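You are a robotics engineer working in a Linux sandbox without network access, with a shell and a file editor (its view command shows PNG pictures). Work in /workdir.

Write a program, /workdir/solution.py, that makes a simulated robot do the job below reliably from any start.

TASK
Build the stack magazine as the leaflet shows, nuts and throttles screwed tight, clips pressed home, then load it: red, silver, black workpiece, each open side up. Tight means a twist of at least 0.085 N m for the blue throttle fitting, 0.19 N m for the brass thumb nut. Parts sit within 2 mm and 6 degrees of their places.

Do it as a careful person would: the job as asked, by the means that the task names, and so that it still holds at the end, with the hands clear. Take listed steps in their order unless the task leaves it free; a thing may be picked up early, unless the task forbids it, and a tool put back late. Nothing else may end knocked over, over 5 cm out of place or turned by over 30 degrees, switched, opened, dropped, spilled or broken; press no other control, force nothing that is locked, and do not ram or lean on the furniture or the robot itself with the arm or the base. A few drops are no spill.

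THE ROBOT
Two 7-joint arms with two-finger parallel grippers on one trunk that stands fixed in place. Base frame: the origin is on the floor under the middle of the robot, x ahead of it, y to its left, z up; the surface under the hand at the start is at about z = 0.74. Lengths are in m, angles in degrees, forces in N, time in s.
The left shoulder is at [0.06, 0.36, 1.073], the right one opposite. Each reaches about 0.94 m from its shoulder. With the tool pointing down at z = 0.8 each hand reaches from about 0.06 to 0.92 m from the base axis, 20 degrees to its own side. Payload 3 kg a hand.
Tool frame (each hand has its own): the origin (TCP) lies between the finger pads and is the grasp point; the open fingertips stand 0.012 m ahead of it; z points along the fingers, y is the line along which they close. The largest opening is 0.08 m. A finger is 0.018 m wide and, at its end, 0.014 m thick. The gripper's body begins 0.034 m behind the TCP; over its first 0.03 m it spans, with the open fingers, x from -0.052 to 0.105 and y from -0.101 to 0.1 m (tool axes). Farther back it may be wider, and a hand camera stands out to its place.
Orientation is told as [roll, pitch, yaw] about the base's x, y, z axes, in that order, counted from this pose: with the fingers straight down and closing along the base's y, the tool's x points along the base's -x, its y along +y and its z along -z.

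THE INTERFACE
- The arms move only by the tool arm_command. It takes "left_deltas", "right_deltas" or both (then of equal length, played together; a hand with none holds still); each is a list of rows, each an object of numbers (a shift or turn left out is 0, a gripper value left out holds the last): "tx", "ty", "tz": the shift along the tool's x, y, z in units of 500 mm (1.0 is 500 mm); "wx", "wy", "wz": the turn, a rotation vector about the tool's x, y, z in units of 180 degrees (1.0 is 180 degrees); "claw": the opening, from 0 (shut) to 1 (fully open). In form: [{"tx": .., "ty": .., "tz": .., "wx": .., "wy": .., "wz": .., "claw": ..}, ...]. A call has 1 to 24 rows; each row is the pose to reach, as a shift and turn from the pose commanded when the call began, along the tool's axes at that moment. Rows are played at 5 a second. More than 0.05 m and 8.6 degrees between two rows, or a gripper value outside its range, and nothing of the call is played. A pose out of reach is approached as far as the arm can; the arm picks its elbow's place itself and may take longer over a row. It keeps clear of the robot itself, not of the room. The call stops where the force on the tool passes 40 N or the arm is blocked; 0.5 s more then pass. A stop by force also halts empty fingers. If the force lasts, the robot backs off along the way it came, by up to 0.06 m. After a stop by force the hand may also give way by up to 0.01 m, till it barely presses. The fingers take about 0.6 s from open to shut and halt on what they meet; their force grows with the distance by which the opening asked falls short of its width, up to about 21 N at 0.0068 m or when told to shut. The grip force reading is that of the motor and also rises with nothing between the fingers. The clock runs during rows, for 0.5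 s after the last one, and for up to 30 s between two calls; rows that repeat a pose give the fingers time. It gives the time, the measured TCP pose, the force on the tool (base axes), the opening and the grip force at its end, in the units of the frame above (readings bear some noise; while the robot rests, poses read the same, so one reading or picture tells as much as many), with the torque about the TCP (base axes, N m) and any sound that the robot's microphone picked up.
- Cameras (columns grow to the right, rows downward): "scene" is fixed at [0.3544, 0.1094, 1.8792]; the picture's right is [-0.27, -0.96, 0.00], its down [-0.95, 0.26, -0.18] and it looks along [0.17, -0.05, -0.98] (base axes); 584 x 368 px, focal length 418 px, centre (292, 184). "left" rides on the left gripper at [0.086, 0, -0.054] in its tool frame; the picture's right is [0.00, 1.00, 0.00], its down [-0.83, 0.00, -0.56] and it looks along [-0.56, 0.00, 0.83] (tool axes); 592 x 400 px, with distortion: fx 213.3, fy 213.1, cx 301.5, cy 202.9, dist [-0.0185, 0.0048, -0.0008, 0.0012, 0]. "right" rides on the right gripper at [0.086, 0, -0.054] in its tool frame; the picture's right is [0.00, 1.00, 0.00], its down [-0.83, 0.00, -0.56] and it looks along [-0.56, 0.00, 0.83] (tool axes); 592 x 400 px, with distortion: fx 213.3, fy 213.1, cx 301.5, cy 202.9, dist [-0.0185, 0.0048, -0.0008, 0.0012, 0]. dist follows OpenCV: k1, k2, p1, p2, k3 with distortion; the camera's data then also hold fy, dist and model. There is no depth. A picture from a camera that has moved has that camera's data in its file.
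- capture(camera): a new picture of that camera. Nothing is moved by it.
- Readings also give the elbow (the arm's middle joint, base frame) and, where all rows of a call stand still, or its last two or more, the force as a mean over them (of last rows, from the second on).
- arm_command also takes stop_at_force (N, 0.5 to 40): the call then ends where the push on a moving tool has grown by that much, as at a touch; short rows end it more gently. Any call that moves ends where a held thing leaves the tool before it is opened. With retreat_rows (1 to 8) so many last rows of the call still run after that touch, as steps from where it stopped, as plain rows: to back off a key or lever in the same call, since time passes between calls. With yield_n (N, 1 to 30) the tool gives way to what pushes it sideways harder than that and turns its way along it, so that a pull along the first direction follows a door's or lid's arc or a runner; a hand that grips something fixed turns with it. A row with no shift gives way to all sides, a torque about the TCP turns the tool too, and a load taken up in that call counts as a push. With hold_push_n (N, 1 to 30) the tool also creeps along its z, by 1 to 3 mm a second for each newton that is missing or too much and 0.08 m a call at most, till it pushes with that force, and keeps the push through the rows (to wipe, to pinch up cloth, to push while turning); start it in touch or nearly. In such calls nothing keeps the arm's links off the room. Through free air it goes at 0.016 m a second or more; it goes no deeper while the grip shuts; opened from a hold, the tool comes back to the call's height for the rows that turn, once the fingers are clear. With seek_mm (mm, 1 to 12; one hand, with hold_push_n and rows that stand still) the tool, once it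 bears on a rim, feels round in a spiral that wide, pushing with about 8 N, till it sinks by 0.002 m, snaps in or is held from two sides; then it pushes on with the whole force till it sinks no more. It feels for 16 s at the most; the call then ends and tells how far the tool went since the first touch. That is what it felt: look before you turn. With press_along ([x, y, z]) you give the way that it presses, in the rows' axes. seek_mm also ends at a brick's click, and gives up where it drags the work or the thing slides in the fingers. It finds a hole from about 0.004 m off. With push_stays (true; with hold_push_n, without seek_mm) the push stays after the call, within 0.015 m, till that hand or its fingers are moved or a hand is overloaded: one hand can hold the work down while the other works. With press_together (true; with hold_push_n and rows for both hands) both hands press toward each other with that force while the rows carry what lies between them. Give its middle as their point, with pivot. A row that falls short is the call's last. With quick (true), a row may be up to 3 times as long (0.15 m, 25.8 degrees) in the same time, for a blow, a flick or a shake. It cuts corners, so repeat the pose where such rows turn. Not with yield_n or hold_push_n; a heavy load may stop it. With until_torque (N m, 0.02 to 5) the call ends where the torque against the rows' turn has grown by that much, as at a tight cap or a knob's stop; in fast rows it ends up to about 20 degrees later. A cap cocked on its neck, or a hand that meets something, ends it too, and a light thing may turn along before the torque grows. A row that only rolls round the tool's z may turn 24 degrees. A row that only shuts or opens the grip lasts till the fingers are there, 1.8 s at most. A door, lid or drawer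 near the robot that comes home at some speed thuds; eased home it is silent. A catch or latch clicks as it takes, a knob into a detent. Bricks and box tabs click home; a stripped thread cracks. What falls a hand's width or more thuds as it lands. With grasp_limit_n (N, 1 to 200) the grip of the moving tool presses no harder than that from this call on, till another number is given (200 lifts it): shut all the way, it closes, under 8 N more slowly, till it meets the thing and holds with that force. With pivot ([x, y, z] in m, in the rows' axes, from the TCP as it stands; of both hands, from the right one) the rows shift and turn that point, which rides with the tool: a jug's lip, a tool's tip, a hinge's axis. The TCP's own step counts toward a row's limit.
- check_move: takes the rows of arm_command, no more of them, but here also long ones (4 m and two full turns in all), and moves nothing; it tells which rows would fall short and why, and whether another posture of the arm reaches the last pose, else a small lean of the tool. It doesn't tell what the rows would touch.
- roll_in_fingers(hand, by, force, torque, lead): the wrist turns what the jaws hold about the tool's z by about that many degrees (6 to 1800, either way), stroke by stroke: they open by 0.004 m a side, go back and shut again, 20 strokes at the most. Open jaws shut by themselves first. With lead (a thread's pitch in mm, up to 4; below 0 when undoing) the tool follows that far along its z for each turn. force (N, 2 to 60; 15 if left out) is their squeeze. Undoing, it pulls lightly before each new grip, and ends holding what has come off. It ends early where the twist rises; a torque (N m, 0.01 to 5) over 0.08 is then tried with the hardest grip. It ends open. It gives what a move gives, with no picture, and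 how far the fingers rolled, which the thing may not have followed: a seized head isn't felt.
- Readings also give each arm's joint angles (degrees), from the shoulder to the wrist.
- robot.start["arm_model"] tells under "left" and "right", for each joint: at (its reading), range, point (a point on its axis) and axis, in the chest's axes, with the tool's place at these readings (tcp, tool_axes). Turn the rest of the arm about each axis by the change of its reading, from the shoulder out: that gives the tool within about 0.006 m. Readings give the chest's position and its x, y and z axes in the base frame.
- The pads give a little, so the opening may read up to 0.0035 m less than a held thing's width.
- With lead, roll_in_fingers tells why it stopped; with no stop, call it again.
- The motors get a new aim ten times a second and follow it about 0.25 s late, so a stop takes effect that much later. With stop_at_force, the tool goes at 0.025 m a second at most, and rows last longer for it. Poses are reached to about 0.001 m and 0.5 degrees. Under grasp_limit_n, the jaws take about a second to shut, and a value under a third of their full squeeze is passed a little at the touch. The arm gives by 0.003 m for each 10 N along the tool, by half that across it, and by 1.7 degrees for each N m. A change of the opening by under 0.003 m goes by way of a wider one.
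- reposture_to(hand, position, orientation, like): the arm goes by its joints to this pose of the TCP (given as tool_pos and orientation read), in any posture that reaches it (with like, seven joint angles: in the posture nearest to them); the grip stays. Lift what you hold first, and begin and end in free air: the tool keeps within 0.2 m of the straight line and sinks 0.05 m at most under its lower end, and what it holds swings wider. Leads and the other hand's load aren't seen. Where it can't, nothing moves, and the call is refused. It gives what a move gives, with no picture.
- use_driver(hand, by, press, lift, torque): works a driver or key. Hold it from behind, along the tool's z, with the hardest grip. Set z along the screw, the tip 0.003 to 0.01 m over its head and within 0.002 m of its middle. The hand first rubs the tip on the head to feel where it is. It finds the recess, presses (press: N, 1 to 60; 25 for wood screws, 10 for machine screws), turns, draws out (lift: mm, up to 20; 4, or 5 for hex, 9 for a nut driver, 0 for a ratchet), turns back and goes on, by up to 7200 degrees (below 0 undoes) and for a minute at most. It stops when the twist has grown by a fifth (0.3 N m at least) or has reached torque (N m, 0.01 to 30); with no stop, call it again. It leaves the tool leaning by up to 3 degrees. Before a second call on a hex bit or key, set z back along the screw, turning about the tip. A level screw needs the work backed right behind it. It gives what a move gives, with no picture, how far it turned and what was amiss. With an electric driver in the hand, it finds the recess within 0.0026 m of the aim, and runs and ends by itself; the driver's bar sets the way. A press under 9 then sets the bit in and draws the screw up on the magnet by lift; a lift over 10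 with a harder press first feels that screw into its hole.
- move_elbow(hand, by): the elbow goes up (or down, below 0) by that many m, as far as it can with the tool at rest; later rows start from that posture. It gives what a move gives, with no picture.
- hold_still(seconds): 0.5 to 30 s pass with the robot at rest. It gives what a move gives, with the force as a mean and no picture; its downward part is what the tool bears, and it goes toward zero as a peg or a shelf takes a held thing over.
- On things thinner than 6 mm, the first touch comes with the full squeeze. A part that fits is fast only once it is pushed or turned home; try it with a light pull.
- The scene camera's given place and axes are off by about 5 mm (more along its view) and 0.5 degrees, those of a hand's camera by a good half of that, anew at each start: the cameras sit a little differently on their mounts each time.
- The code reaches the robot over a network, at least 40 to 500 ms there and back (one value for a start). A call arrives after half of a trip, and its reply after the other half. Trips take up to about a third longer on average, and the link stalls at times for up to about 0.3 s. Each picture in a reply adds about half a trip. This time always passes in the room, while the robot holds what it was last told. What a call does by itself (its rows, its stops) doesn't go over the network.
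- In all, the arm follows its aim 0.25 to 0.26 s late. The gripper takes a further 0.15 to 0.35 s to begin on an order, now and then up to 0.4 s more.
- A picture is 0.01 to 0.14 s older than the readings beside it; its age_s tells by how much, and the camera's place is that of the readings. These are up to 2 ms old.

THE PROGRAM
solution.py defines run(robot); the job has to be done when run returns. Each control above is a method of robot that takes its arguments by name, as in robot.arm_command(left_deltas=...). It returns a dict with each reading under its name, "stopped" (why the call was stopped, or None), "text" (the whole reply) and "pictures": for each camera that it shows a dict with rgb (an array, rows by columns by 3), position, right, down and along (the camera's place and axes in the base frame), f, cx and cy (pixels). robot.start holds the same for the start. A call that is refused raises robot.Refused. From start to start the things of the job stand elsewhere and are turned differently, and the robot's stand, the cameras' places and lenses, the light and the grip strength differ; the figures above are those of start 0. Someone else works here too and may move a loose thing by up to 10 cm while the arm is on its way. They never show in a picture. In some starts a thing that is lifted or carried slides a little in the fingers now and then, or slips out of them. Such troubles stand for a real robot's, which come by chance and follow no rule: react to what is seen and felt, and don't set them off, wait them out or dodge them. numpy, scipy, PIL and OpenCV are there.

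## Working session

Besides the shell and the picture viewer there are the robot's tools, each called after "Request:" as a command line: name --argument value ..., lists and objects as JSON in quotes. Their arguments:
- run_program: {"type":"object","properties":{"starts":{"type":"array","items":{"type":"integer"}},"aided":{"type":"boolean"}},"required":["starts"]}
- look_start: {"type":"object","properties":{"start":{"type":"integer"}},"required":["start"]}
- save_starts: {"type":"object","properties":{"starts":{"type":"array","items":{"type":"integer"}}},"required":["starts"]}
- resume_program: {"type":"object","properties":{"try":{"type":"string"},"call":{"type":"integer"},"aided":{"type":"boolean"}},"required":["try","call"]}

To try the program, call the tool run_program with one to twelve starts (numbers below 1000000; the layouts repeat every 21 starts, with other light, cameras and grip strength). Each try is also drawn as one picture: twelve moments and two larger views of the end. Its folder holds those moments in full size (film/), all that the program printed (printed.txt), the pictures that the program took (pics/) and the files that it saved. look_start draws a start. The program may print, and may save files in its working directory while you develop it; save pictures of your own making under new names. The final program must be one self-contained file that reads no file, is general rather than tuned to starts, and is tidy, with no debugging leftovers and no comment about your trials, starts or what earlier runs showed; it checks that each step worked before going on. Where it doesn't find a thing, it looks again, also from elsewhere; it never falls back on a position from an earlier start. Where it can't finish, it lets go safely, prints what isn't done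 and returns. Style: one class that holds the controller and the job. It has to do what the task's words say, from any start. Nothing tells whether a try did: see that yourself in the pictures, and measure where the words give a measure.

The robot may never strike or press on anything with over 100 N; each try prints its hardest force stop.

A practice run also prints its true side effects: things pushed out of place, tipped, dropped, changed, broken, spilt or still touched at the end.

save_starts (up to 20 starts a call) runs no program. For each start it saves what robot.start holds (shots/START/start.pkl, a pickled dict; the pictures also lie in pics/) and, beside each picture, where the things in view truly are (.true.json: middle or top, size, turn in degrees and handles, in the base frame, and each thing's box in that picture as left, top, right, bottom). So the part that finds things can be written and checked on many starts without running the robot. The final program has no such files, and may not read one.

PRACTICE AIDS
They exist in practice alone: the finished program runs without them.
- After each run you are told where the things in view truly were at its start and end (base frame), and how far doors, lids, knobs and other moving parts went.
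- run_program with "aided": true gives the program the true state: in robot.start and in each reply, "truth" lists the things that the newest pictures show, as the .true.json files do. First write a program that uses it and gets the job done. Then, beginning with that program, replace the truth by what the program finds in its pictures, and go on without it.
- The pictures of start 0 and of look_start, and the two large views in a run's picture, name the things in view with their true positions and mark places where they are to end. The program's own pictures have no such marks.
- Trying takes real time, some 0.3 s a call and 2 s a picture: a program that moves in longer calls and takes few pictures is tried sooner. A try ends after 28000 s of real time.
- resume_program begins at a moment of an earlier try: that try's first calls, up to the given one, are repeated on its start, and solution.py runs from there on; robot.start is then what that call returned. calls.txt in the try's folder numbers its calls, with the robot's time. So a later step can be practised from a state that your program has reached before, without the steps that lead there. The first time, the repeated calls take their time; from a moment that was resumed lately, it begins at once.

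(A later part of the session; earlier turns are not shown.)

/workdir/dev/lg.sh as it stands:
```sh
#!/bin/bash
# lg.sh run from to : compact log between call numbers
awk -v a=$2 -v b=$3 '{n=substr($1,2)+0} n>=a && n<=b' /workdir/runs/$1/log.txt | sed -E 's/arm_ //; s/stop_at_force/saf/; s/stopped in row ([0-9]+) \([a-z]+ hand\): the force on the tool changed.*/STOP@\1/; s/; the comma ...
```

```bash
cd /workdir; cat dev/src/d_job.py | sed -n 1,440p
```

```text
class Assembler:
    """Drives both arms through the leaflet's steps and keeps track of where every loose part is."""

    def __init__(self, robot):
        self.robot = robot
        self.mishaps = (RuntimeError, ValueError, cv2.error, robot.Refused)
        self.readings = dict(robot.start)
        self.mounts = {hand: MOUNT.copy() for hand in HANDS}
        self.mount_readings = {hand: [] for hand in HANDS}
        self.tones = {}
        self.parts, self.done, self.faults = [], [], []
        self.furniture = np.zeros(SPOTS.shape[:2], np.float32)
        self.plate = self.free = self.load = None
        self.clips_home = 0

    # ------------------------------------------------------------ arms

    def call(self, control, **arguments):
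        """Works one of the robot's controls; counts the clips that snap in or pop out, and notices a lost load."""
        reply = getattr(self.robot, control)(**arguments)
        self.readings.update(reply)
        sounds = str(reply.get("heard", ""))
        self.clips_home += sounds.count("snap") - sounds.count("pop")
        if self.load and self.gap(self.load.hand) < max(self.load.width - 0.006, 0.001):
            self.note_slip()
        return reply

    def note_slip(self):
        """The fingers have closed further: the held part hangs by a thin piece at its top, or it has fallen."""
        part, tool = self.load, self.tool(self.load.hand)
        part.frame = tool @ part.held
        if self.gap(part.hand) > 0.0015:
            part.frame = raised(part.frame, tool[2, 3] - 0.008 - bounds(part.shape, part.frame)[1][2])
            part.held, part.width = inv(tool) @ part.frame, self.gap(part.hand) + 0.001
        else:
            part.lost, self.load = True, None
        raise RuntimeError(f"the {part.name} slipped in the fingers")

    def tool(self, hand):
        rotation = Rotation.from_euler("xyz", self.readings[f"{hand}_orientation"], degrees=True).as_matrix()
        return pose(self.readings[f"{hand}_tool_pos"], rotation) @ DOWN

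    def gap(self, hand):
        return self.readings[f"{hand}_finger_gap"]

    def play(self, paths, gap=None, **options):
        """Sends each hand along its poses, counted from where it is measured to be; False if the call was stopped."""
        origins = {hand: self.tool(hand) for hand in paths}
        for first in range(0, len(next(iter(paths.values()))), 24):
            rows = {}
            for hand, path in paths.items():
                goals = path[first:first + 24]
                steps = [untwist(inv(origins[hand]) @ goal) / np.repeat([0.5, np.pi], 3) for goal in goals]
                rows[f"{hand}_deltas"] = [dict(zip(("tx", "ty", "tz", "wx", "wy", "wz"), map(float, s))) for s in steps]
                if gap is not None:
                    rows[f"{hand}_deltas"][0]["claw"] = float(np.clip(gap / 0.08, 0, 1))
                origins[hand] = goals[-1]
            stopped = self.call("arm_command", **rows, **options)["stopped"]
            if stopped or any(norm((self.tool(hand) - origins[hand])[:3, 3]) > 0.015 for hand in paths):
                return False
        return True

    def line(self, hand, goal, stride):
        start = self.tool(hand)
        way, spin = (goal - start)[:3, 3], untwist(inv(start) @ goal)[3:]
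        count = int(max(norm(way) / stride, np.degrees(norm(spin)) / 6)) + 1
        return [shift(*way * k / count) @ start @ twist(np.r_[0, 0, 0, spin * k / count]) for k in range(1, count + 1)]

    def move(self, hand, goal, stride=0.015, **options):
        return self.play({hand: self.line(hand, goal, stride)}, **options)

    def lift(self, hand, height, stride=0.015, **options):
        return self.move(hand, raised(self.tool(hand), height), stride, **options)

    def set_gap(self, hand, gap):
        self.play({hand: [self.tool(hand)]}, gap)

    def press(self, hand, force, trail=np.zeros((3, 3)), **options):
        """Lets the hand creep straight down until it pushes with this force, and keep that up through a trail of shifts."""
        tool = self.tool(hand)
        self.play({hand: [shift(*way) @ tool for way in trail]}, hold_push_n=force, press_along=(-tool[2, :3]).tolist(), **options)

    def heights(self, *without):
        return with_parts(self.furniture, [p for p in self.parts if not any(p is other for other in without)])

    def follow_route(self, hand, goal, gap=None):
        """An empty hand goes high over the table; one that carries a part goes lower and more slowly."""
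        points, floor, stride = hand_points(round(max(self.gap(hand), gap or 0), 3)), 0.08, 0.04
        if self.load and self.load.hand == hand:
            points, floor, stride = np.r_[points, apply(self.load.held, skin(self.load.shape, 0.008))], 0.025, 0.025
        heights = np.maximum(padded(self.heights(self.load))[-1], TABLE + floor)
        return self.play({hand: route(hand, self.tool(hand), goal, points, heights, stride)}, gap)

    def travel(self, hand, goal, gap=None):
        """Takes the hand to a pose, over and round whatever is in the way; an arm that is wound up is unwound first."""
        for attempt in range(3):
            if attempt or abs(self.readings[f"{hand}_joint angles"][2]) > 75:
                aloft = tool_at((0.62, 0.3 * side_of(hand), 1.05), (0, 0, 0), 0)
                self.lift(hand, 0.04)
                self.follow_route(hand, aloft)
                self.call("reposture_to", hand=hand, position=aloft[:3, 3].tolist(), orientation=[0, 0, 0],
                          like=[0, 10, 0, 115, 0, 55, 0])
            if self.follow_route(hand, goal, gap):
                return
        raise RuntimeError(f"the {hand} arm was held up on its way")

    def park(self, hand):
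        rest = tool_at((0.58, 0.56 * side_of(hand), 1.05), (0, 0, 0), 0)
        if norm((self.tool(hand) - rest)[:3, 3]) > 0.03:
            self.travel(hand, rest)

    def approach(self, hand, goal):
        """Clears the other arm away and takes this one's open hand to the goal."""
        self.park(other_hand(hand))
        self.travel(hand, goal, None if self.load else 0.08)

    # ------------------------------------------------------------ eyes

    def look(self, hand):
        """A new view; its tool pose is the mean of the last reading and of what the camera's given place implies."""
        picture = self.robot.capture(camera=hand)["pictures"][hand]
        axes = np.array([picture["right"], picture["down"], picture["along"]]).T
        given = pose(picture["position"], Rotation.from_matrix(axes).as_matrix())
        self.mount_readings[hand].append(untwist(inv(self.tool(hand) @ MOUNT) @ given))
        told = given @ inv(MOUNT @ twist(np.median(self.mount_readings[hand], 0)))
        apart = untwist(inv(told) @ self.tool(hand))
        image = cv2.GaussianBlur(np.float32(picture["rgb"]), (0, 0), 0.6)
        view = Record(hand=hand, tool=told @ twist(apart / 2 * (norm(apart[:3]) < 0.0015)), mount=self.mounts[hand],
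                      gap=self.gap(hand), image=image, level=float(np.median(image)), fx=picture["f"],
                      fy=picture.get("fy", picture["f"]), cx=picture["cx"], cy=picture["cy"],
                      dist=picture.get("dist", np.zeros(5)))
        if hand in self.tones:
            label_colours(view, self.tones[hand])
        return view

    def look_from(self, hand, point, yaw):
        """A view with the fingers straight down at this point, or as near to it as the arm reaches."""
        goal = tool_at(point, (0, 0, 0), yaw)
        while stretch(hand, goal) > 0.69:
            goal = shift(-0.01) @ goal
        self.approach(hand, goal)
        return self.look(hand)

    def look_down(self, hand, point):
        """A view with the camera itself at this point and the fingers straight down."""
        tools = [shift(*point) @ turn("z", yaw) @ DOWN @ shift(*-MOUNT[:3, 3]) for yaw in range(0, 360, 15)]
        maps = padded(self.heights())
        self.approach(hand, min(tools, key=lambda tool: (pose_cost(hand, tool, hand_points(0.08), maps), stretch(hand, tool))))
        return self.look(hand)

    def look_round(self, point):
        """Three views of the table round a point."""
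        hand = self.load.hand if self.load else nearer_hand(point)
        x, y = max(point[0], 0.42), np.clip(point[1], -0.45, 0.45)
        return [self.look_from(hand, (x + ahead, y + aside, TABLE + 0.17), 0)
                for ahead, aside in ((-0.03, 0.09), (0.07, 0), (-0.03, -0.09))]

    def scan(self):
        """Views of the whole table, from both hands at once."""
        views = []
        for x, y in ((0.38, 0.42), (0.38, 0.17), (0.58, 0.17), (0.76, 0.17), (0.76, 0.41), (0.58, 0.42)):
            paths = {hand: self.line(hand, tool_at((x, y * side_of(hand), 1.045), (0, 0, 0), 0), 0.04) for hand in HANDS}
            rows = max(map(len, paths.values())) + 1
            self.play({hand: path + path[-1:] * (rows - len(path)) for hand, path in paths.items()})
            views += [self.look(hand) for hand in HANDS]
        return views

    def others(self, part):
        return [p for p in self.parts if p is not part and not p.lost and distance(p.frame, part.frame) < 0.35]

    def search(self, part, views, area, stances, count=3, levels=(0,), hints=()):
        """Places that look like the part, the likeliest first: in the area, in these stances and at these levels."""
        others = [p for p in self.parts if p is not part and not p.lost]
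        below = np.float32(with_parts(np.zeros_like(self.furniture), [p for p in others if p.carrier is not part]))
        below, nearby = cv2.erode(below, disc(1)), cv2.dilate(below, disc(6))
        cell, guesses = 0.002 if KINDS[part.name].grips else 0.004, [(0.5, hint) for hint in hints]
        for stance, level in product(stances, levels):
            guesses += match_shape(part.shape, raised(stance, level), views, area,
                                   KINDS[part.name].period if upright(stance) else 360, count - bool(level), cell,
                                   lambda spots: nearby[cells(spots)] > level - 0.01)
        if part.name in ("pusher", "sensor"):
            guesses += [(score, turned_about(part.shape, frame)) for score, frame in guesses]
        taken = [p.frame for p in others if p.name == part.name]
        taken += [self.plate.frame @ step.seat for step in self.done if step.name == part.name]
        found = []
        for score, guess in guesses:
            frame = laid_on(part.shape, guess, below) if len(levels) > 1 else guess
            propped = len(levels) > 1 and (bounds(part.shape, frame)[0][2] > TABLE + 0.001 or np.abs(frame[2, :3]).max() < 0.9999)
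            nearest = nearest_views(views, frame)
            trial = rate(part, frame, nearest, PROPPED if propped else slack_of(frame), others)
            trial.frame = open_end_found(trial, nearest[0]) if nearest and len(stances) > 1 else trial.frame
            points = apply(trial.frame, skin(part.shape, 0.01))
            sunk = TABLE + np.median(below[cells(points)]) - points[:, 2].min() > 0.006
            misses = sum(norm((trial.frame - place)[:3, 3]) < 0.008 for place in part.misses)
            trial.score = score - 0.15 * (int(propped) + (not upright(frame)) + 2 * sunk + misses)
            if all(norm((trial.frame - place)[:3, 3]) > 0.012 for place in taken):
                found.append(trial)
        return sorted(found, key=lambda trial: -trial.merit - trial.score)

    def survey(self):
        """Finds all parts and obstacles, and how each camera sits on its hand."""
        views = self.scan()
        for hand in HANDS:
            self.tones[hand] = table_tone([view for view in views if view.hand == hand])
        for view in views:
            label_colours(view, self.tones[view.hand])
        self.parts = []
        self.plate = self.enlist("plate", views)
        if self.plate.lost:
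            raise RuntimeError("the plate is not to be seen")
        self.furniture, self.free = map_furniture(views, self.parts, self.plate)
        x, y = self.plate.frame[:2, 3]
        for hand, (yaw, aside) in product(HANDS, ((75, 0.11), (0, 0.1), (-75, 0.15))):
            views.append(self.look_from(hand, (x - 0.01, y + aside * side_of(hand), 0.88), yaw * side_of(hand)))
        calibrate(self.mounts, self.parts, views, (10, 10, 8, 6, 4, 3, 2.5))
        holder = self.enlist("holder", views)
        self.parts += [new_part("reed", holder.frame @ shift(x, 0, 0.021), holder) for x in (-0.023, 0.023)]
        for name in KINDS:
            for _ in range(KINDS[name].count - sum(part.name == name for part in self.parts)):
                self.enlist(name, views)
        self.find_lost()
        seen = [part for part in self.parts if not part.lost]
        calibrate(self.mounts, [p for p in seen if p.name in ("plate", "rail", "bridge", "stop")], views, (3, 2.5, 2.5))
        self.furniture, self.free = map_furniture(views, seen, self.plate)

    def enlist(self, name, views):
        """Adds a part of this kind to the known ones, as lost if the views don't show it clearly."""
        part = new_part(name, TABLE_MIDDLE)
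        found = self.search(part, views, WORK_AREA, [np.eye(4)], KINDS[name].count + 2)
        part.lost = not found or found[0].merit + found[0].score < LIKELY
        part.frame = found[0].frame if found else part.frame
        self.parts.append(part)
        return part

    def settle(self, part, frame):
        """Takes note of a part's place, and of that of the parts that it carries."""
        for rider in self.parts:
            if rider.carrier is part:
                rider.frame, rider.lost = frame @ inv(part.frame) @ rider.frame, False
        if distance(part.frame, frame) > 0.015:
            part.snags = []
        part.frame, part.lost = frame, False

    def flattened(self, part, trial, views):
        """The trial, or one of the part lying flat if there is nothing to prop it up and the views agree."""
        flat = levelled(part.name, trial.frame)
        if trial.frame[2, 2] > 0.9999 or self.heights(part)[cells(apply(flat, skin(part.shape, 0.004)))].max() > 0:
            return trial
        flat = rate(part, flat, views, STANDING, self.others(part))
        return flat if flat.merit > trial.merit - 0.15 else trial

    def locate(self, part):
        """Looks for a part that is not where it was: first round that place, then over the whole table."""
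        views = self.look_round(part.frame[:3, 3])
        if part.carrier:
            carriers = self.search(part.carrier, views, around(part.carrier.frame, 0.15), [np.eye(4)])
            if carriers and carriers[0].merit > LIKELY and distance(carriers[0].frame, part.carrier.frame) > 0.004:
                return self.settle(part.carrier, carriers[0].frame)
        stances, hints = [np.eye(4)], []
        if KINDS[part.name].grips:
            stances = rests(part.name)
            hints = [shift(x, y) @ part.frame for x, y in product((0, -0.009, 0.009), repeat=2) if self.lies_on_plate(part)]
        levels = LEVELS if KINDS[part.name].grips else (0,)
        found = self.search(part, views, around(part.frame, 0.2), stances, 3, levels, hints)
        if not found or found[0].merit + found[0].score < SURE:
            for hand in HANDS:
                self.park(hand)
            views += self.scan()
            found += self.search(part, views, WORK_AREA, stances, 3, levels)
        best = max(found, key=lambda trial: trial.merit + trial.score, default=None)
        if best and best.merit + best.score > LIKELY:
            part.confirmed = distance(part.frame, best.frame) < 0.005
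            part.carrier = part.carrier if part.confirmed else None
            self.settle(part, self.flattened(part, best, nearest_views(views, best.frame)).frame)

    def find_lost(self):
        for part in self.parts:
            if part.lost:
                self.locate(part)
        if self.plate.lost:
            raise RuntimeError("the plate is not to be seen")

    def recognise(self, part, view):
        """Takes the part's exact place from a close view; False if the view doesn't show it there."""
        others, frame = self.others(part), part.frame
        kept = rate(part, frame, [view], slack_of(frame), others)
        nearby = self.search(part, [view], around(frame, 0.05), [shift(*-frame[:2, 3], -TABLE) @ frame], 1)
        best = max([kept] + [trial for trial in nearby if trial.merit > kept.merit + 0.1], key=lambda trial: trial.merit)
        if best.support < (0.4 if upright(open_end_found(best, view)) else 0.25) or best.colour < 0.3:
            part.lost = True
            part.misses.append(frame)
            return False
        trials = [best] + [rate(part, best.frame @ roll, [view], PROPPED, others) for roll in lookalikes(part.name)]
        best = max(trials, key=lambda trial: trial.merit + 0.08 * (trial is trials[0]) + 0.25 * markings(trial, view))
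        best = self.flattened(part, best, [view])
        if part.name == "sensor" and upright(best.frame) and arrow_skew(best, view) > 0:
            best.frame = best.frame @ turn("z", 180)
        self.settle(part, open_end_found(best, view))
        return True

    def check_neighbours(self, part, view):
        """Marks the parts near this one as lost if the view shows that they are gone; True if all are in place."""
        gone = [other for other in self.others(part) if distance(other.frame, part.frame) < 0.2
                and not other.confirmed and vanished(other, view, self.others(other))]
        for other in gone:
            other.lost = True
        return not gone

    def track_plate(self, view):
        """Takes the plate's place from a view, or looks for it if it has been moved; False in that case."""
        trial = rate(self.plate, self.plate.frame, [view], (4, 4, 0, 0, 0, 2), self.others(self.plate))
        if trial.support < 0.5 or distance(trial.frame, self.plate.frame) > 0.002:
            again = [rate(self.plate, trial.frame @ nudge, [view], (4, 4, 0, 0, 0, 2), self.others(self.plate)) for nudge in NUDGES]
            trial = max([trial] + again, key=lambda trial: trial.support)
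        if trial.support < 0.3:
            self.plate.lost = True
            self.find_lost()
            return False
        self.settle(self.plate, trial.frame)
        return True

    # ------------------------------------------------------------ planning

    def target(self, step):
        """Where the step's part is to be let go, in the base frame."""
        return raised(self.plate.frame @ step.seat, step.fall)

    def places(self, step, maps, ways=None):
        """The ways to hold the step's part at its place, by default those with a firm grip."""
        ways = [way for way in grips(step.name, 0) if way.cost < LOOSE_GRIP] if ways is None else ways
        return holds(step.name, self.target(step), product(HANDS, ways), maps)

    def free_spots(self, part, rest, heights, shun):
        """Frames on the bare table where the part could rest, each with a cost for being crowded or out of the way."""
        room = cv2.distanceTransform(np.uint8((heights == 0) & (self.free > 0)), cv2.DIST_L2, 3) * CELL
        footprint, found = skin(part.shape, 0.01), []
        yaws = range(0, (KINDS[part.name].period or 1) if upright(rest) else 360, 30)
        for x, y in product(np.arange(0.34, 0.82, 0.02), np.arange(-0.4, 0.41, 0.02)):
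            place = shift(x, y, TABLE)
            if room[cells(place[:3, 3])] < 0.02 or (shun and distance(place, shun.frame) < 0.18):
                continue
            way = distance(place, part.frame) + distance(place, self.plate.frame)
            far = max(max(norm(place[:2, 3] - shoulder(hand)[:2]) for hand in HANDS) - 0.74, 0)
            for spot in (place @ turn("z", yaw) @ rest for yaw in yaws):
                space = room[cells(apply(spot, footprint))].min()
                if space > 0.012:
                    cramped = 0.04 / min(space, 0.03) + 4 * (KINDS[part.name].relay - 8) * max(0.09 - space, 0)
                    found.append((spot, cramped + 3 * way + 10 * far))
        found.sort(key=lambda item: item[1])
        return found[:30] + found[30::max(len(found) // 120, 1)]

    def plan_relay(self, part, picks, rest, seconds=(), shun=None):
        """How to set the part down on the table as in `rest`, where one of the second holds can take it up again."""
        heights = self.heights(part)
        maps, plans = padded(heights), []
        for spot, crowding in self.free_spots(part, rest, heights, shun) if picks else ():
            onward = min((second.cost + take.cost for second in seconds
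                          for take in holds(part.name, spot, [(second.hand, second.grip)], maps)), default=np.inf)
            for pick in best_of_each_hand(picks) if onward < np.inf or not seconds else ():
                for put in holds(part.name, spot, [(pick.hand, pick.grip)], maps):
                    cost = pick.cost + put.cost - put.grip.cost + crowding + (onward if seconds else 0)
                    plans.append(new_plan(cost + KINDS[part.name].relay, part, pick, spot))
        return cheapest(plans)

    def plan_aside(self, part, shun):
        """How to move a part as it lies to a free spot, away from another one."""
        rest = rests(part.name)[rest_of(part.name, part.frame)]
        return self.plan_relay(part, picks_of(part, padded(self.heights(part))), rest, shun=shun)

    def plan_righting(self, part, step, maps):
        """How to give a toppled part a quarter turn, or to move it to where there is room for that."""
        index = rest_of(part.name, part.frame)
        turned, turning = quarter_turn(part.name, index)
        turns = picks_of(part, maps, turning)
        places = self.places(step, maps, turning) if upright(turned) and not (KINDS[part.name].period or step.fall) else []
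        seconds = [Record(hand=hand, grip=way, cost=20) for hand, way in product(HANDS, turning)
                   if apply(turned @ way.pose, hand_points(way.gap))[:, 2].min() > 0.0015]
        return (direct_plan(part, turns, places) or self.plan_relay(part, turns, turned)
                or self.plan_relay(part, picks_of(part, maps), rests(part.name)[index], seconds))

    def plan(self, part, step, *without):
        """How to take the part up: for its place in one go, or else for a free spot where it can be gripped anew."""
        maps = padded(self.heights(part, *without))
        if rest_of(part.name, part.frame):
            return self.plan_righting(part, step, maps)
        picks, places = picks_of(part, maps), self.places(step, maps)
        for place in places:
            place.cost *= 2
        direct = direct_plan(part, picks, places)
        if not places or (direct and direct.cost < picks[0].cost + places[0].cost + KINDS[part.name].relay + 2):
            return direct
        return cheapest([direct, self.plan_relay(part, picks, np.eye(4), best_of_each_hand(places))])

    def plan_drawing(self, part, *without):
        """How to draw a part that no grip suits to where one does, or at least toward the middle of the table."""
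        heights, floor = self.heights(part, *without), bounds(part.shape, part.frame)[0][2]
        before, after, plans = padded(self.heights(*without)), padded(heights), []
        long = size(part.name, np.eye(4))[0] > 90 and abs(part.frame[2, 0]) < 0.1
        walls = after[0] if long else TABLE + cv2.erode(np.float32(heights), disc(1))
        for stroke in strokes(part) if long else shoves(part):
            swept = [cells(apply(frame, skin(part.shape, 0.008))) for frame in stroke.frames]
            count = np.cumprod([walls[spots].max() < floor + 0.004 and self.free[spots].all() for spots in swept]).sum()
            if count < (len(swept) if long else 1):
                continue
            stroke.frames, stroke.trail = stroke.frames[:count], stroke.trail[:4 * count + 4]
            way = fingertip_way((stroke.trail[0], before), (stroke.trail[2 * count + 2], after), (stroke.trail[-1], after))
            picks = picks_at(part.name, stroke.frames[-1], after) if way else []
            gain = distance(part.frame, TABLE_MIDDLE) - distance(stroke.frames[-1], TABLE_MIDDLE)
            if picks or (way and gain > 0.01):
                cost = AWKWARD / 2 + stroke.cost + way.cost + (picks[0].cost if picks else 2 * AWKWARD) - 100 * gain
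                plans.append(new_plan(cost, part, way, stroke=stroke))
        return cheapest(plans)

    def plan_clearing(self, part, step):
        """How to take a loose part out of the way that keeps the hand from this one or from its place."""
        def apart(other):
            return min(distance(other.frame, part.frame), distance(other.frame, self.target(step)) + 0.05)

        near = [other for other in self.loose() if other is not part and not other.carrier and apart(other) < 0.22]
        plans = []
        for other in sorted(near, key=apart)[:4]:
            after = self.plan(part, step, other) or self.plan_drawing(part, other)
            plan = (after or apart(other) < 0.13) and self.plan_aside(other, part)
            if plan:
                plan.cost += after.cost if after else 4 * AWKWARD + 1000 * apart(other)
                plans.append(plan)
        return cheapest(plans)

    def loose(self):
        return [part for part in self.parts if KINDS[part.name].grips and not part.lost]

    def lies_on_plate(self, part):
        points = apply(inv(self.plate.frame) @ part.frame, skin(part.shape, 0.01))
        return np.any(np.all(np.abs(points[:, :2]) < (0.176, 0.044), 1))

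    def next_move(self, step):
        """The best way to get on with the step; what has fallen on the plate comes first."""
        plan = cheapest(self.plan(part, step) if part.name == step.name else self.plan_aside(part, self.plate)
```

```bash
cd /workdir; cat dev/src/d_job.py | sed -n 440,860p
```

```text
        plan = cheapest(self.plan(part, step) if part.name == step.name else self.plan_aside(part, self.plate)
                        for part in self.loose() if self.lies_on_plate(part))
        if plan:
            return plan
        spares = [part for part in self.loose() if part.name == step.name]
        plan = cheapest(self.plan(part, step) for part in spares)
        if not plan or (plan.cost > AWKWARD and upright(plan.part.frame)):
            plan = cheapest([plan, *map(self.plan_drawing, spares), *(self.plan_clearing(part, step) for part in spares)])
        if not plan:
            for part in spares:
                part.snags, part.lost = [], True
            raise RuntimeError(f"no hand can get at the {step.name}" if spares else f"no {step.name} is to be seen")
        return plan

    # ------------------------------------------------------------ handling

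    def aim(self, part, hand, planned):
        """Looks at the part from over a pose planned for it; returns that pose as the look corrects it, None if it is far out."""
        relative = inv(part.frame) @ planned
        self.approach(hand, raised(planned, 0.06))
        view = self.look(hand)
        if not self.recognise(part, view) or not self.check_neighbours(part, view):
            return None
        goal = min((part.frame @ spin @ relative for spin in spins(part.name)), key=lambda goal: angle(inv(planned) @ goal))
        return goal if angle(inv(planned) @ goal) < 12 and distance(planned, goal) < 0.012 else None

    def rub(self, hand, start, trail, push):
        """Takes shut fingertips down to a pose and along a trail from there, pushing down on what they meet if asked."""
        self.move(hand, raised(start, 0.015), gap=0, stop_at_force=6)
        self.move(hand, raised(start, -0.01 if push else 0), 0.002, stop_at_force=2)
        if push:
            self.press(hand, push, trail[1:] - trail[0])
        else:
            self.play({hand: [shift(*way) @ self.tool(hand) for way in trail[1:] - trail[0]]}, stop_at_force=8)

    def draw(self, part, way, stroke):
        """Draws a part over the table with the fingertips and looks where it has got to."""
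        start = self.aim(part, way.hand, shift(*stroke.trail[0]) @ way.pose)
        if start is not None:
            self.rub(way.hand, start, stroke.trail, stroke.push)
            self.settle(part, laid_on(part.shape, stroke.frames[-1], self.heights(part)))
            self.withdraw(way.hand)
            self.recognise(part, self.look(way.hand))

    def pick(self, part, hold):
        """Grips the part and lifts it; False if a close look or the fingers tell that it lies otherwise than planned."""
        hand, grip = hold.hand, hold.grip
        part.snags.append(id(grip))
        goal = self.aim(part, hand, part.frame @ hold.spin @ grip.pose)
        if goal is None:
            return False
        self.move(hand, raised(goal, 0.03), gap=grip.gap, stop_at_force=10)
        if self.move(hand, raised(goal, 0.007), 0.005, stop_at_force=6):
            self.move(hand, goal, 0.003, stop_at_force=6)
        if (self.tool(hand) - goal)[2, 3] < 0.003:
            self.set_gap(hand, 0)
        width = self.gap(hand) + 0.001
        if not (grip.width - 0.004 if upright(part.frame) else grip.width / 3) < width < grip.width + 0.004:
            self.set_gap(hand, grip.gap)
            self.lift(hand, 0.06)
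            return False
        part.held = inv(self.tool(hand)) @ goal @ inv(grip.pose)
        part.held[1, 3] = inv(grip.pose)[1, 3]
        part.hand, part.width, part.carrier, self.load = hand, width, None, part
        part.misses, part.snags = [], []
        self.lift(hand, 0.025, 0.01)
        return True

    def measure_held(self, view):
        """Finds how the held part sits in the fingers, where it may have slid, mostly downward, or swung if it is long."""
        part, long = self.load, size(self.load.name, np.eye(4))[0] > 120
        guesses = [slide @ part.held for slide in SLIDES]
        if long:
            guesses += [turn("y", swing) @ part.held for swing in (-8, 8)]
            guesses += [part.held @ shift(x * MM) for x in (-24, -12, 12, 24)]
        slack = (2, 0.3, 1.5, 1, 3 if KINDS[part.name].period else 1, 1)
        trials = [rate(part, view.tool @ guess, [view], slack, self.others(part), view.tool) for guess in guesses]
        for trial in trials:
            aside = 0 if long else min(distance(trial.frame, view.tool @ part.held), 0.004)
            trial.merit -= 0.08 * (trial is not trials[0]) + 60 * aside
        part.frame = max(trials, key=lambda trial: trial.merit).frame
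        part.held = inv(view.tool) @ part.frame

    def best_spin(self, frame):
        """The turn of the held part at this frame that suits the arm best."""
        part = self.load
        maps, points = padded(self.heights(part)), hand_points(round(part.width + 0.008, 3))
        tools = [(spin, frame @ spin @ inv(part.held)) for spin in spins(part.name)]
        return min(tools, key=lambda item: (pose_cost(part.hand, item[1], points, maps), stretch(part.hand, item[1])
                                            + abs(wrist_turn(part.hand, item[1])) / 1000))[0]

    def release(self):
        part, self.load = self.load, None
        part.frame = self.tool(part.hand) @ part.held
        self.set_gap(part.hand, part.width + 0.008)
        self.withdraw(part.hand)

    def withdraw(self, hand):
        self.lift(hand, 0.03, 0.008)
        self.lift(hand, 0.03, gap=0.08)

    def put_down(self, spot):
        part, hand = self.load, self.load.hand
        spot = spot @ self.best_spin(spot)
        self.travel(hand, raised(spot @ inv(part.held), 0.025))
        self.measure_held(self.look(hand))
        goal = spot @ inv(part.held)
        room = apply(goal, hand_points(round(part.width, 3)))[:, 2].min() - TABLE - 0.001
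        if self.move(hand, raised(goal, 0.006), 0.005, stop_at_force=5):
            self.move(hand, raised(goal, -min(room, 0.005)), 0.002, stop_at_force=3)
        self.release()
        part.frame = shift(*(part.frame - spot)[:2, 3], TABLE - bounds(part.shape, spot)[0][2]) @ spot

    def let_go(self):
        """Sets a part that is still in the hand down on a free spot."""
        part = self.load
        if part:
            self.lift(part.hand, KINDS[part.name].entry + 0.01, 0.01)
            grip = Record(pose=inv(part.held), gap=round(part.width + 0.008, 3), cost=0)
            rest = rests(part.name)[rest_of(part.name, self.tool(part.hand) @ part.held)]
            plan = self.plan_relay(part, [Record(hand=part.hand, grip=grip, cost=0)], rest)
            if not plan:
                raise RuntimeError(f"there is no room to set the {part.name} down")
            self.put_down(plan.spot)

    def draw_plate_near(self):
        """Pulls the bare plate toward the robot by a stud, as long as a hand would be cramped at one of its places."""
        for _ in range(2):
            maps = padded(with_parts(self.furniture, [self.plate]))
            if self.done or all(any(place.cost < CRAMPED for place in self.places(step, maps)) for step in LEAFLET):
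                return
            stud = self.plate.frame @ shift(*STUD)
            ways = [grip(np.eye(4), (0, 19, yaw, 12, 0), pitch) for yaw, pitch in product(range(0, 360, 45), PITCHES)]
            for hold in holds("plate", stud, product(HANDS, ways), padded(self.heights()))[:1]:
                hand, goal = hold.hand, stud @ hold.grip.pose
                self.approach(hand, raised(goal, 0.06))
                self.move(hand, goal, 0.005, gap=hold.grip.gap, stop_at_force=6)
                self.set_gap(hand, 0)
                self.move(hand, shift(-0.022) @ self.tool(hand), 0.003, stop_at_force=25)
                self.plate.frame = shift(*(self.tool(hand) - goal)[:2, 3]) @ self.plate.frame
                self.set_gap(hand, hold.grip.gap)
                self.withdraw(hand)
                self.plate.lost = True
                self.find_lost()

    def fetch(self, step):
        """Gets a part for this step into a hand, in a grip that will do at its place."""
        for _ in range(12):
            self.find_lost()
            plan = self.next_move(step)
            if plan.stroke:
                self.draw(plan.part, plan.hold, plan.stroke)
            elif self.pick(plan.part, plan.hold):
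                if plan.spot is None:
                    return plan.part
                self.put_down(plan.spot)
        raise RuntimeError(f"the {step.name} could not be picked up")

    # ------------------------------------------------------------ the job

    def real_seat(self, step, view, slack, nudges=(np.eye(4),)):
        """Where the view shows the part of a step that is done."""
        rest = Record(shape=assembly([done for done in self.done if done is not step and not done.fall]), frame=self.plate.frame)
        seat, others = self.plate.frame @ step.seat, [rest, self.load] if self.load else [rest]
        trials = [rate(new_part(step.name, seat), seat @ nudge, [view], slack, others) for nudge in nudges]
        best = max(trials, key=lambda trial: trial.merit + 0.03 * (trial is trials[0]))
        return best.frame if best.support > 0.35 else seat

    def exact_target(self, step, view):
        """The step's target, moved along with the part that it lies on; by half if it is to fall through onto the plate."""
        if not step.base:
            return self.target(step)
        base = next(done for done in self.done if done.name == step.base)
        seat = self.plate.frame @ base.seat
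        offset = untwist(inv(seat) @ self.real_seat(base, view, (1, 1, 0, 0, 0, 0.5)))
        return seat @ twist(offset / 2 if step.fall else offset) @ inv(seat) @ self.target(step)

    def line_up(self, step):
        """Brings the held part just over its place and returns the tool's pose at which it would be there."""
        part, hand, entry = self.load, self.load.hand, KINDS[step.name].entry
        for _ in range(4):
            spin = self.best_spin(self.target(step))
            above = raised(self.target(step) @ spin @ inv(part.held), entry + 0.02)
            if distance(above, self.tool(hand)) < 0.01 and angle(inv(above) @ self.tool(hand)) < 10:
                self.move(hand, above, 0.008)
            else:
                self.travel(hand, above)
            view = self.look(hand)
            self.measure_held(view)
            if self.track_plate(view):
                goal = self.exact_target(step, view) @ spin @ inv(part.held)
                if distance(goal, above) < 0.006 and angle(inv(goal) @ above) < 4:
                    self.move(hand, raised(goal, entry + 0.009), 0.004, stop_at_force=8)
                    self.move(hand, raised(goal, entry + 0.003), 0.002, stop_at_force=8)
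                    return goal
        raise RuntimeError(f"the {step.name} could not be lined up")

    def insert(self, step):
        """Lowers the held part into its place by feel and lets it go there."""
        hand, kind = self.load.hand, KINDS[step.name]

        def short():
            return (self.tool(hand) - goal)[2, 3]

        def snapped():
            return kind.clips and self.clips_home > clips_before

        for attempt in range(3):
            goal, clips_before = raised(self.line_up(step), kind.thread), self.clips_home
            self.move(hand, raised(goal, 0 if step.fall else -0.005), 0.003, stop_at_force=5)
            levers = step.name == "throttle" and not attempt
            for feeling in [{}] + [{"seek_mm": 3}] * (0 if levers else 2):
                if short() > 0.002 and not snapped():
                    self.press(hand, 6 if step.fall or kind.thread else 10, **feeling)
            if kind.clips and not snapped() and short() < kind.entry - 0.002:
                self.lift(hand, -short() - 0.008, 0.003, stop_at_force=18)
            leeway = 0.002 if kind.clips or kind.thread else 0.003 + 0.0025 * attempt
            if snapped() or (short() < leeway and distance(self.tool(hand), goal) < 0.004):
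                if step.fall or step.name == "pusher":
                    self.centre(step)
                elif step.name == "rail":
                    outward = self.plate.frame[:3, 1] * np.sign(step.seat[1, 3])
                    self.move(hand, shift(*0.002 * outward) @ self.tool(hand), 0.0005, stop_at_force=2.5)
                return self.release()
            clips_before = self.clips_home
            came_out = self.lift(hand, kind.entry + 0.005 - short(), 0.001 if kind.thread else 0.004,
                                 stop_at_force=10 if kind.thread else 15)
            if kind.thread and (not came_out or self.clips_home < clips_before):
                self.press(hand, 6)
                return self.release()
        raise RuntimeError(f"the {step.name} would not go in")

    def centre(self, step):
        """Shifts a held part that has play in its place to the middle of it."""
        part, hand = self.load, self.load.hand
        if not step.fall:
            self.lift(hand, 0.004, 0.003)
        view = self.look(hand)
        self.measure_held(view)
        self.track_plate(view)
        error = self.exact_target(step, view) @ inv(part.frame)
        squared = turn("z", heading(error) if KINDS[part.name].period else 0) @ shift(*-part.frame[:2, 3])
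        goal = shift(*apply(error, part.frame[:3, 3])[:2]) @ squared @ self.tool(hand)
        for _ in range(4):
            if distance(self.tool(hand), goal) > 0.0005:
                self.move(hand, goal, 0.003, stop_at_force=3)
        if not step.fall:
            self.lift(hand, -0.008, 0.002, stop_at_force=4)

    def clips_open(self):
        return self.clips_home < sum(KINDS[step.name].clips for step in self.done)

    def secure_clips(self):
        """If a clip has popped, draws each clipped part over its seat and presses it, until one has snapped home again."""
        clipped = [step for step in self.done if KINDS[step.name].clips]
        for step in clipped[:1] + clipped:
            if not self.clips_open():
                return
            top = UP * (top_view(SHAPES[step.name], np.eye(4), np.zeros((1, 1, 2)))[1].item() + 0.004)
            point = apply(self.plate.frame @ step.seat, top)
            way = fingertip_way((point, padded(self.heights())))
            if way:
                self.approach(way.hand, raised(shift(*point) @ way.pose, 0.05))
                view = self.look(way.hand)
                self.track_plate(view)
                real = self.real_seat(step, view, (4, 1, 2, 1, 1, 1), [shift(x * MM) for x in (0, -4, 4, -8, 8)])
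                home = apply(self.plate.frame @ step.seat, top)
                trail = np.linspace(apply(real, top), 2 * home - apply(real, top), 7)
                self.rub(way.hand, shift(*trail[0]) @ way.pose, trail, 4)
                self.press(way.hand, 12)
                self.withdraw(way.hand)

    def straddle(self, part, hand, height, yaw):
        """Brings the open fingers down round a nut or a throttle; returns how much higher they stay if they must lean."""
        point = np.r_[part.frame[:2, 3], height]
        outward = np.cross(point - shoulder(hand), UP)
        leans = [np.radians(degrees) * outward / norm(outward) for degrees in range(15)]
        lean = next((lean for lean in leans if stretch(hand, tool_at(point, lean, 0)) < 0.708), leans[-1])
        goal = raised(tool_at(point, lean, yaw), 0.02 * norm(lean))
        self.approach(hand, raised(goal, 0.03))
        self.move(hand, raised(goal, 0.012), 0.005, gap=(KINDS[part.name].grips[0][3] + 14) * MM, stop_at_force=6)
        self.move(hand, goal, 0.003, stop_at_force=6)
        return goal[2, 3] - height

    def snug(self, nut, hand, seat):
        """Turns a nut on which the fingertips slip with a deeper grip, beside the bridge's collar; True if it takes its torque."""
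        away, middle = (nut.frame - self.plate.frame @ LEAFLET[-1].seat)[:2, 3], middle_yaw(hand, nut.frame[:3, 3])
        self.straddle(nut, hand, seat + 0.022, middle + wrap(np.degrees(np.arctan2(away[1], away[0])) - middle, 180) + 24)
        start = self.tool(hand)
        for share in (1, 1, 0.92, 0.92):
            self.set_gap(hand, 0)
            held = not self.move(hand, self.tool(hand) @ turn("z", 48), until_torque=share * KINDS["nut"].torque)
            self.set_gap(hand, 0.034)
            if held:
                return True
            self.move(hand, start)
        return False

    def screw(self, part, step):
        """Turns a nut or a throttle on its thread until the twist has twice reached its torque; returns the hand."""
        kind, hand, seat = KINDS[part.name], nearer_hand(part.frame[:3, 3]), self.target(step)[2, 3]
        self.secure_clips()
        stops, spare = 0, self.straddle(part, hand, seat + kind.turn_at + kind.thread / 2, middle_yaw(hand, part.frame[:3, 3]))
        for _ in range(int(kind.thread / (2 * LEAD * MM)) + 4):
            height = seat + kind.turn_at + max(part.frame[2, 3] - seat, 0) / 2 + spare
            for _ in range(2):
                if abs(height - self.tool(hand)[2, 3]) > 0.0006:
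                    self.lift(hand, height - self.tool(hand)[2, 3], 0.002, stop_at_force=6)
            start, clips_before = self.tool(hand), self.clips_home
            reply = self.call("roll_in_fingers", hand=hand, by=720, force=60, torque=kind.torque, lead=LEAD)
            drift, told = shift(*(self.tool(hand) - start)[:2, 3]), reply["stopped"] or ""
            rolled = float(reply.get("fingers rolled", 0))
            self.plate.frame = drift @ self.plate.frame
            part.frame = raised(drift @ part.frame, -rolled / 360 * LEAD * MM)
            slip = re.search(r"at about ([\d.]+) N m", told)
            stops += "torque asked for" in told or bool(slip and float(slip[1]) >= 0.9 * kind.torque)
            amiss = told and not slip and "torque asked for" not in told
            if stops == 2 or amiss or self.clips_home < clips_before:
                break
        self.set_gap(hand, (kind.grips[0][3] + 14) * MM)
        self.withdraw(hand)
        if part.name == "nut" and not amiss and (stops < 2 or rolled > 10):
            stops += 2 * self.snug(part, hand, seat)
            self.withdraw(hand)
        if stops < 2:
            raise RuntimeError(f"the {part.name} did not come tight")
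        return hand

    def inspect(self, part, step, hand, highest=0.0):
        """Checks with the camera that the part sits at its place, or at most this much over it."""
        if step.fall:
            return self.inspect_load(part, step, hand)
        view = self.look(hand)
        self.track_plate(view)
        seat = self.plate.frame @ step.seat
        trials = [rate(part, raised(seat, rise), [view], (1.5, 1.5, 2, 1.5, 1.5, 2), self.others(part))
                  for rise in (highest, 0, 0.004, 0.008)]
        best = max(trials, key=lambda trial: trial.merit + 0.1 * (trial is trials[0]))
        part.lost = best.colour < 0.3 or best.support < 0.4
        if part.lost:
            raise RuntimeError(f"the {part.name} did not stay in its place")
        part.frame = best.frame
        if max(distance(best.frame, seat), best.frame[2, 3] - seat[2, 3] - highest) > 0.0025:
            raise RuntimeError(f"the {part.name} does not sit home")

    def inspect_load(self, part, step, hand):
        """Looks down the tube, where the workpiece must show; if its rims twice lie over its seat, it is noted as caught."""
        for height in (0.14, 0.16):
            view = self.look_down(hand, (self.plate.frame @ step.seat)[:3, 3] + height * UP)
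            self.track_plate(view)
            part.frame = self.plate.frame @ step.seat
            part.lost = (agreement(part, [view]) or 0) < 0.3
            if part.lost:
                raise RuntimeError(f"the {part.name} is not in the tube")
            home, *caught = (max(fit(Record(name=part.name, shape=part.shape[1:], frame=part.frame @ shift(x, y, rise)), [view],
                                     (1.5, 1.5, 1.5, 2, 2, 0), (3, 2.5, 2.5)) for x, y in product((-0.001, 0.001), repeat=2))
                             for rise in (0, 0.023, step.fall))
            if max(caught) < home + 0.18:
                return
        self.faults.append(f"the {part.name} is caught in the tube")

    def in_place(self, step):
        """A part that already sits in the step's place, or on its thread there, after an earlier attempt."""
        point, thread = self.target(step)[:3, 3], KINDS[step.name].thread
        for part in self.parts:
            if part.name == step.name and distance(part.frame, self.target(step)) < 0.03:
                hand = nearer_hand(point)
                self.look_from(hand, point + UP * (0.09 + thread), middle_yaw(hand, point))
                with suppress(RuntimeError):
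                    self.inspect(part, step, hand, thread)
                    return part
        return None

    def mount(self, step):
        part, thread = self.in_place(step), KINDS[step.name].thread
        if not part:
            part = self.fetch(step)
            self.insert(step)
            self.inspect(part, step, part.hand, thread)
        if thread:
            self.inspect(part, step, self.screw(part, step))
        self.parts = [other for other in self.parts if other is not part]
        self.done.append(step)
        self.plate.shape = assembly([done for done in self.done if not done.fall])

    def persist(self, task, *arguments):
        """Does a task, and after a mishap puts down what is held and tries again."""
        for attempts_left in reversed(range(ATTEMPTS)):
            try:
                self.let_go()
                return task(*arguments)
            except self.mishaps:
                if not attempts_left:
                    raise

    def run(self):
        try:
            self.persist(self.survey)
            self.persist(self.draw_plate_near)
            for step in LEAFLET[len(self.done):]:
                self.persist(self.mount, step)
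                self.persist(self.secure_clips)
        except self.mishaps as trouble:
            self.faults.append(f"{trouble}; left undone: {', '.join(step.name for step in LEAFLET[len(self.done):])}")
        if self.clips_open():
            self.faults.append("a clip would not snap home")
        for hand in HANDS:
            with suppress(*self.mishaps):
                self.persist(self.park, hand)
        print(f"Not done: {'; '.join(self.faults)}." if self.faults else "The magazine is built and loaded.")


def run(robot):
    Assembler(robot).run()
```

```bash
cd /workdir/dev; ./lg.sh 042_start150 72 80 260; ./lg.sh 042_start150 165 171 260; ./lg.sh 042_start164 63 70 260;  ./lg.sh 042_start166 72 78 260
```

```text
[72] 179s l 21 at [737.1 249.7 795.3] [0.3 56.3 -104.5] F [-0.6,-1.8,0.5] M [0.01,0.0,-0.01] gap 12.2 21.2 | q [37,56,-21,85,-45,60,-51]
[73] ## held pin s0.39 c1.00 d [-0.3 0. 0.4 -0. 0.2 0. ]
[74] 181s l 4 saf: 5 at [736.9 250.3 775.9] [0.3 56.3 -104.5] F [0.7,-0.1,-0.6] M [-0.02,0.02,-0.02] gap 12.2 21.0 | q 
[75] 183s l 6 saf: 3 at [737.5 250.9 769.9] [0.3 56.3 -104.5] F [0.3,0.2,-0.6] M [0.01,0.0,0.02] gap 12.2 20.8 STOP@5
[76] 184s l 1 gap: 21.2 at [737.5 250.9 769.8] [0.3 56.3 -104.5] F [0.0,0.5,-0.4] M [-0.02,-0.01,0.01] gap 21.3 0.0 | q 
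[77] 186s l 4 at [737.5 251.8 801. ] [0.3 56.3 -104.5] F [-0.3,-0.2,0.0] M [0.0,-0.02,0.0] gap 21.3 0.1 | q 
[78] 187s l 3 gap: 80.0 at [737.3 251.8 830. ] [0.2 56.3 -104.6] F [-0.8,-0.8,0.5] M [0.03,0.02,-0.01] gap 79.9 0.2 | q 
[78] ## TRUE put (75,[0.74,0.26,0.756],-175.0,8) -> (78,[0.76,0.324,0.747],162.0,90)
[78] ## plan pin [740.1 260.4 740. ] 75 l lean 10 x 0 cost 5 
[79] 192s l 18 gap: 80.0 at [740. 259.9 833.6] [0. -10. -60.4] F [-0.1,0.5,0.1] M [0.02,-0.02,0.02] gap 79.9 0.0 | q [1,40,7,100,6,35,-59]
[80] ## !unseen pin s0.00 c0.00 #1 d [33.3 54.5 -0. -0. 0. 0. ]
[80] ## !not picked gap 79.9
[165] ## held pin s0.65 c0.92 #1 d [-0. 0.2 -3.5 0.2 0.1 0.1]
[166] 374s l 4 saf: 5 at [738.2 250.8 779.8] [0.5 56.1 -105. ] F [1.0,0.0,0.8] M [-0.01,0.03,-0.02] gap 12.9 21.3 | q 
[167] 376s l 6 saf: 3 at [736.9 250.7 768.9] [-0.1 56.5 -105. ] F [-0.3,0.0,0.4] M [0.0,-0.02,0.0] gap 12.9 20.7 | q [34,59,-17,83,-48,61,-49]
[168] 377s l 1 gap: 21.9 at [737.7 251.2 769.1] [-0.1 56.5 -105. ] F [0.6,-0.4,0.5] M [0.04,0.02,0.02] gap 21.8 0.0 | q 
[169] 379s l 4 at [738.1 250.9 798. ] [-0.1 56.5 -105. ] F [0.3,0.4,-1.1] M [0.02,0.0,0.0] gap 21.8 0.1 | q 
[170] 380s l 3 gap: 80.0 at [737. 250.6 828.2] [-0.1 56.5 -105.1] F [1.1,0.8,-0.4] M [0.04,-0.01,-0.01] gap 80.2 0.1 | q 
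[170] ## TRUE put (167,[0.739,0.258,0.759],179.0,2) -> (170,[0.74,0.258,0.756],179.0,0)
[170] ## plan pin [739.2 260.2 740. ] 75 l lean 10 x 0 cost 5 
[171] 385s l 18 gap: 80.0 at [740.3 259.6 833.3] [-0.1 -10.1 -59.8] F [-1.5,-0.5,0.3] M [-0.03,-0.04,0.0] gap 80.2 0.0 | q [0,40,8,100,5,35,-58]
[63] 162s l 15 at [551. 275.2 794.1] [0.3 55.7 -149.5] F [-0.6,0.2,0.4] M [-0.01,0.02,0.0] gap 12.2 41.8 | q [39,26,-20,138,-119,39,-12]
[64] ## held pin s0.78 c0.99 d [-0.7 -0. -0.3 0. 0. -0. ]
[65] 163s l 4 saf: 5 at [552.4 274.4 775.8] [0.2 55.7 -150. ] F [-0.7,-0.4,-0.5] M [-0.03,0.01,0.02] gap 12.2 41.5 | q 
[66] 165s l 6 saf: 3 at [552.6 275.1 767.5] [0.3 55.6 -149.4] F [0.5,-0.4,0.3] M [-0.01,0.0,0.0] gap 12.2 41.7 STOP@6
[67] 167s l 1 gap: 21.2 at [552.5 276.4 767.5] [0.3 55.6 -149.4] F [0.5,-0.3,-0.3] M [0.0,-0.02,0.01] gap 21.4 0.2 | q 
[68] 168s l 4 at [550.8 275.6 796.9] [0.2 55.6 -149.4] F [-0.1,0.0,-1.2] M [0.01,0.0,-0.01] gap 21.4 0.0 | q 
[69] 169s l 3 gap: 80.0 at [551.3 277.2 827.6] [0.2 55.6 -149.5] F [1.2,0.5,-0.7] M [-0.02,-0.02,0.0] gap 79.8 0.1 | q 
[69] ## TRUE put (66,[0.561,0.28,0.756],-91.0,3) -> (69,[0.609,0.326,0.747],-47.0,90)
[69] ## plan pin [560.4 279.5 740. ] 30 l lean 10 x 0 cost 2 
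[70] 175s l 22 gap: 80.0 at [560. 277.9 833. ] [0.6 -9.9 -60.3] F [0.2,0.0,0.3] M [0.03,-0.04,-0.03] gap 79.8 0.1 | q [-16,19,23,140,2,16,-56]
[72] ## held pin s0.48 c0.98 d [-1. -0. 0.1 -0. 0.2 0. ]
[73] 189s l 5 saf: 5 at [757.8 311.9 775.8] [-0.5 56.2 -105.4] F [0.8,-0.5,-0.4] M [-0.03,0.0,-0.03] gap 12.6 25.9 | q 
[74] 191s l 6 saf: 3 at [757.6 311.2 769.5] [-0.3 56.7 -105.2] F [0.1,-0.2,0.2] M [-0.01,0.01,-0.01] gap 12.6 26.1 STOP@6
[75] 192s l 1 gap: 21.6 at [757.6 311.3 769.5] [-0.3 56.7 -105.2] F [-0.4,0.5,0.3] M [0.0,0.01,0.02] gap 21.5 0.1 | q 
[76] 194s l 4 at [757. 311.1 797.6] [-0.4 56.6 -105.2] F [-0.8,1.0,-0.5] M [0.01,-0.02,0.0] gap 21.5 0.2 | q 
[77] 195s l 3 gap: 80.0 at [757.2 311.2 827.8] [-0.3 56.6 -104.9] F [-0.5,-1.2,-0.1] M [0.0,0.01,0.0] gap 80.0 0.1 | q 
[77] ## TRUE put (74,[0.759,0.32,0.756],-55.0,7) -> (77,[0.783,0.382,0.747],-21.0,90)
[77] ## plan pin [759.8 320. 740. ] 75 l lean 10 x 0 cost 2 
[78] 200s l 19 gap: 80.0 at [759.9 319.6 834.2] [0. -10. -45.3] F [0.3,0.8,0.2] M [0.02,0.02,0.03] gap 80.0 0.1 | q [-20,44,25,97,-17,36,-35]
```

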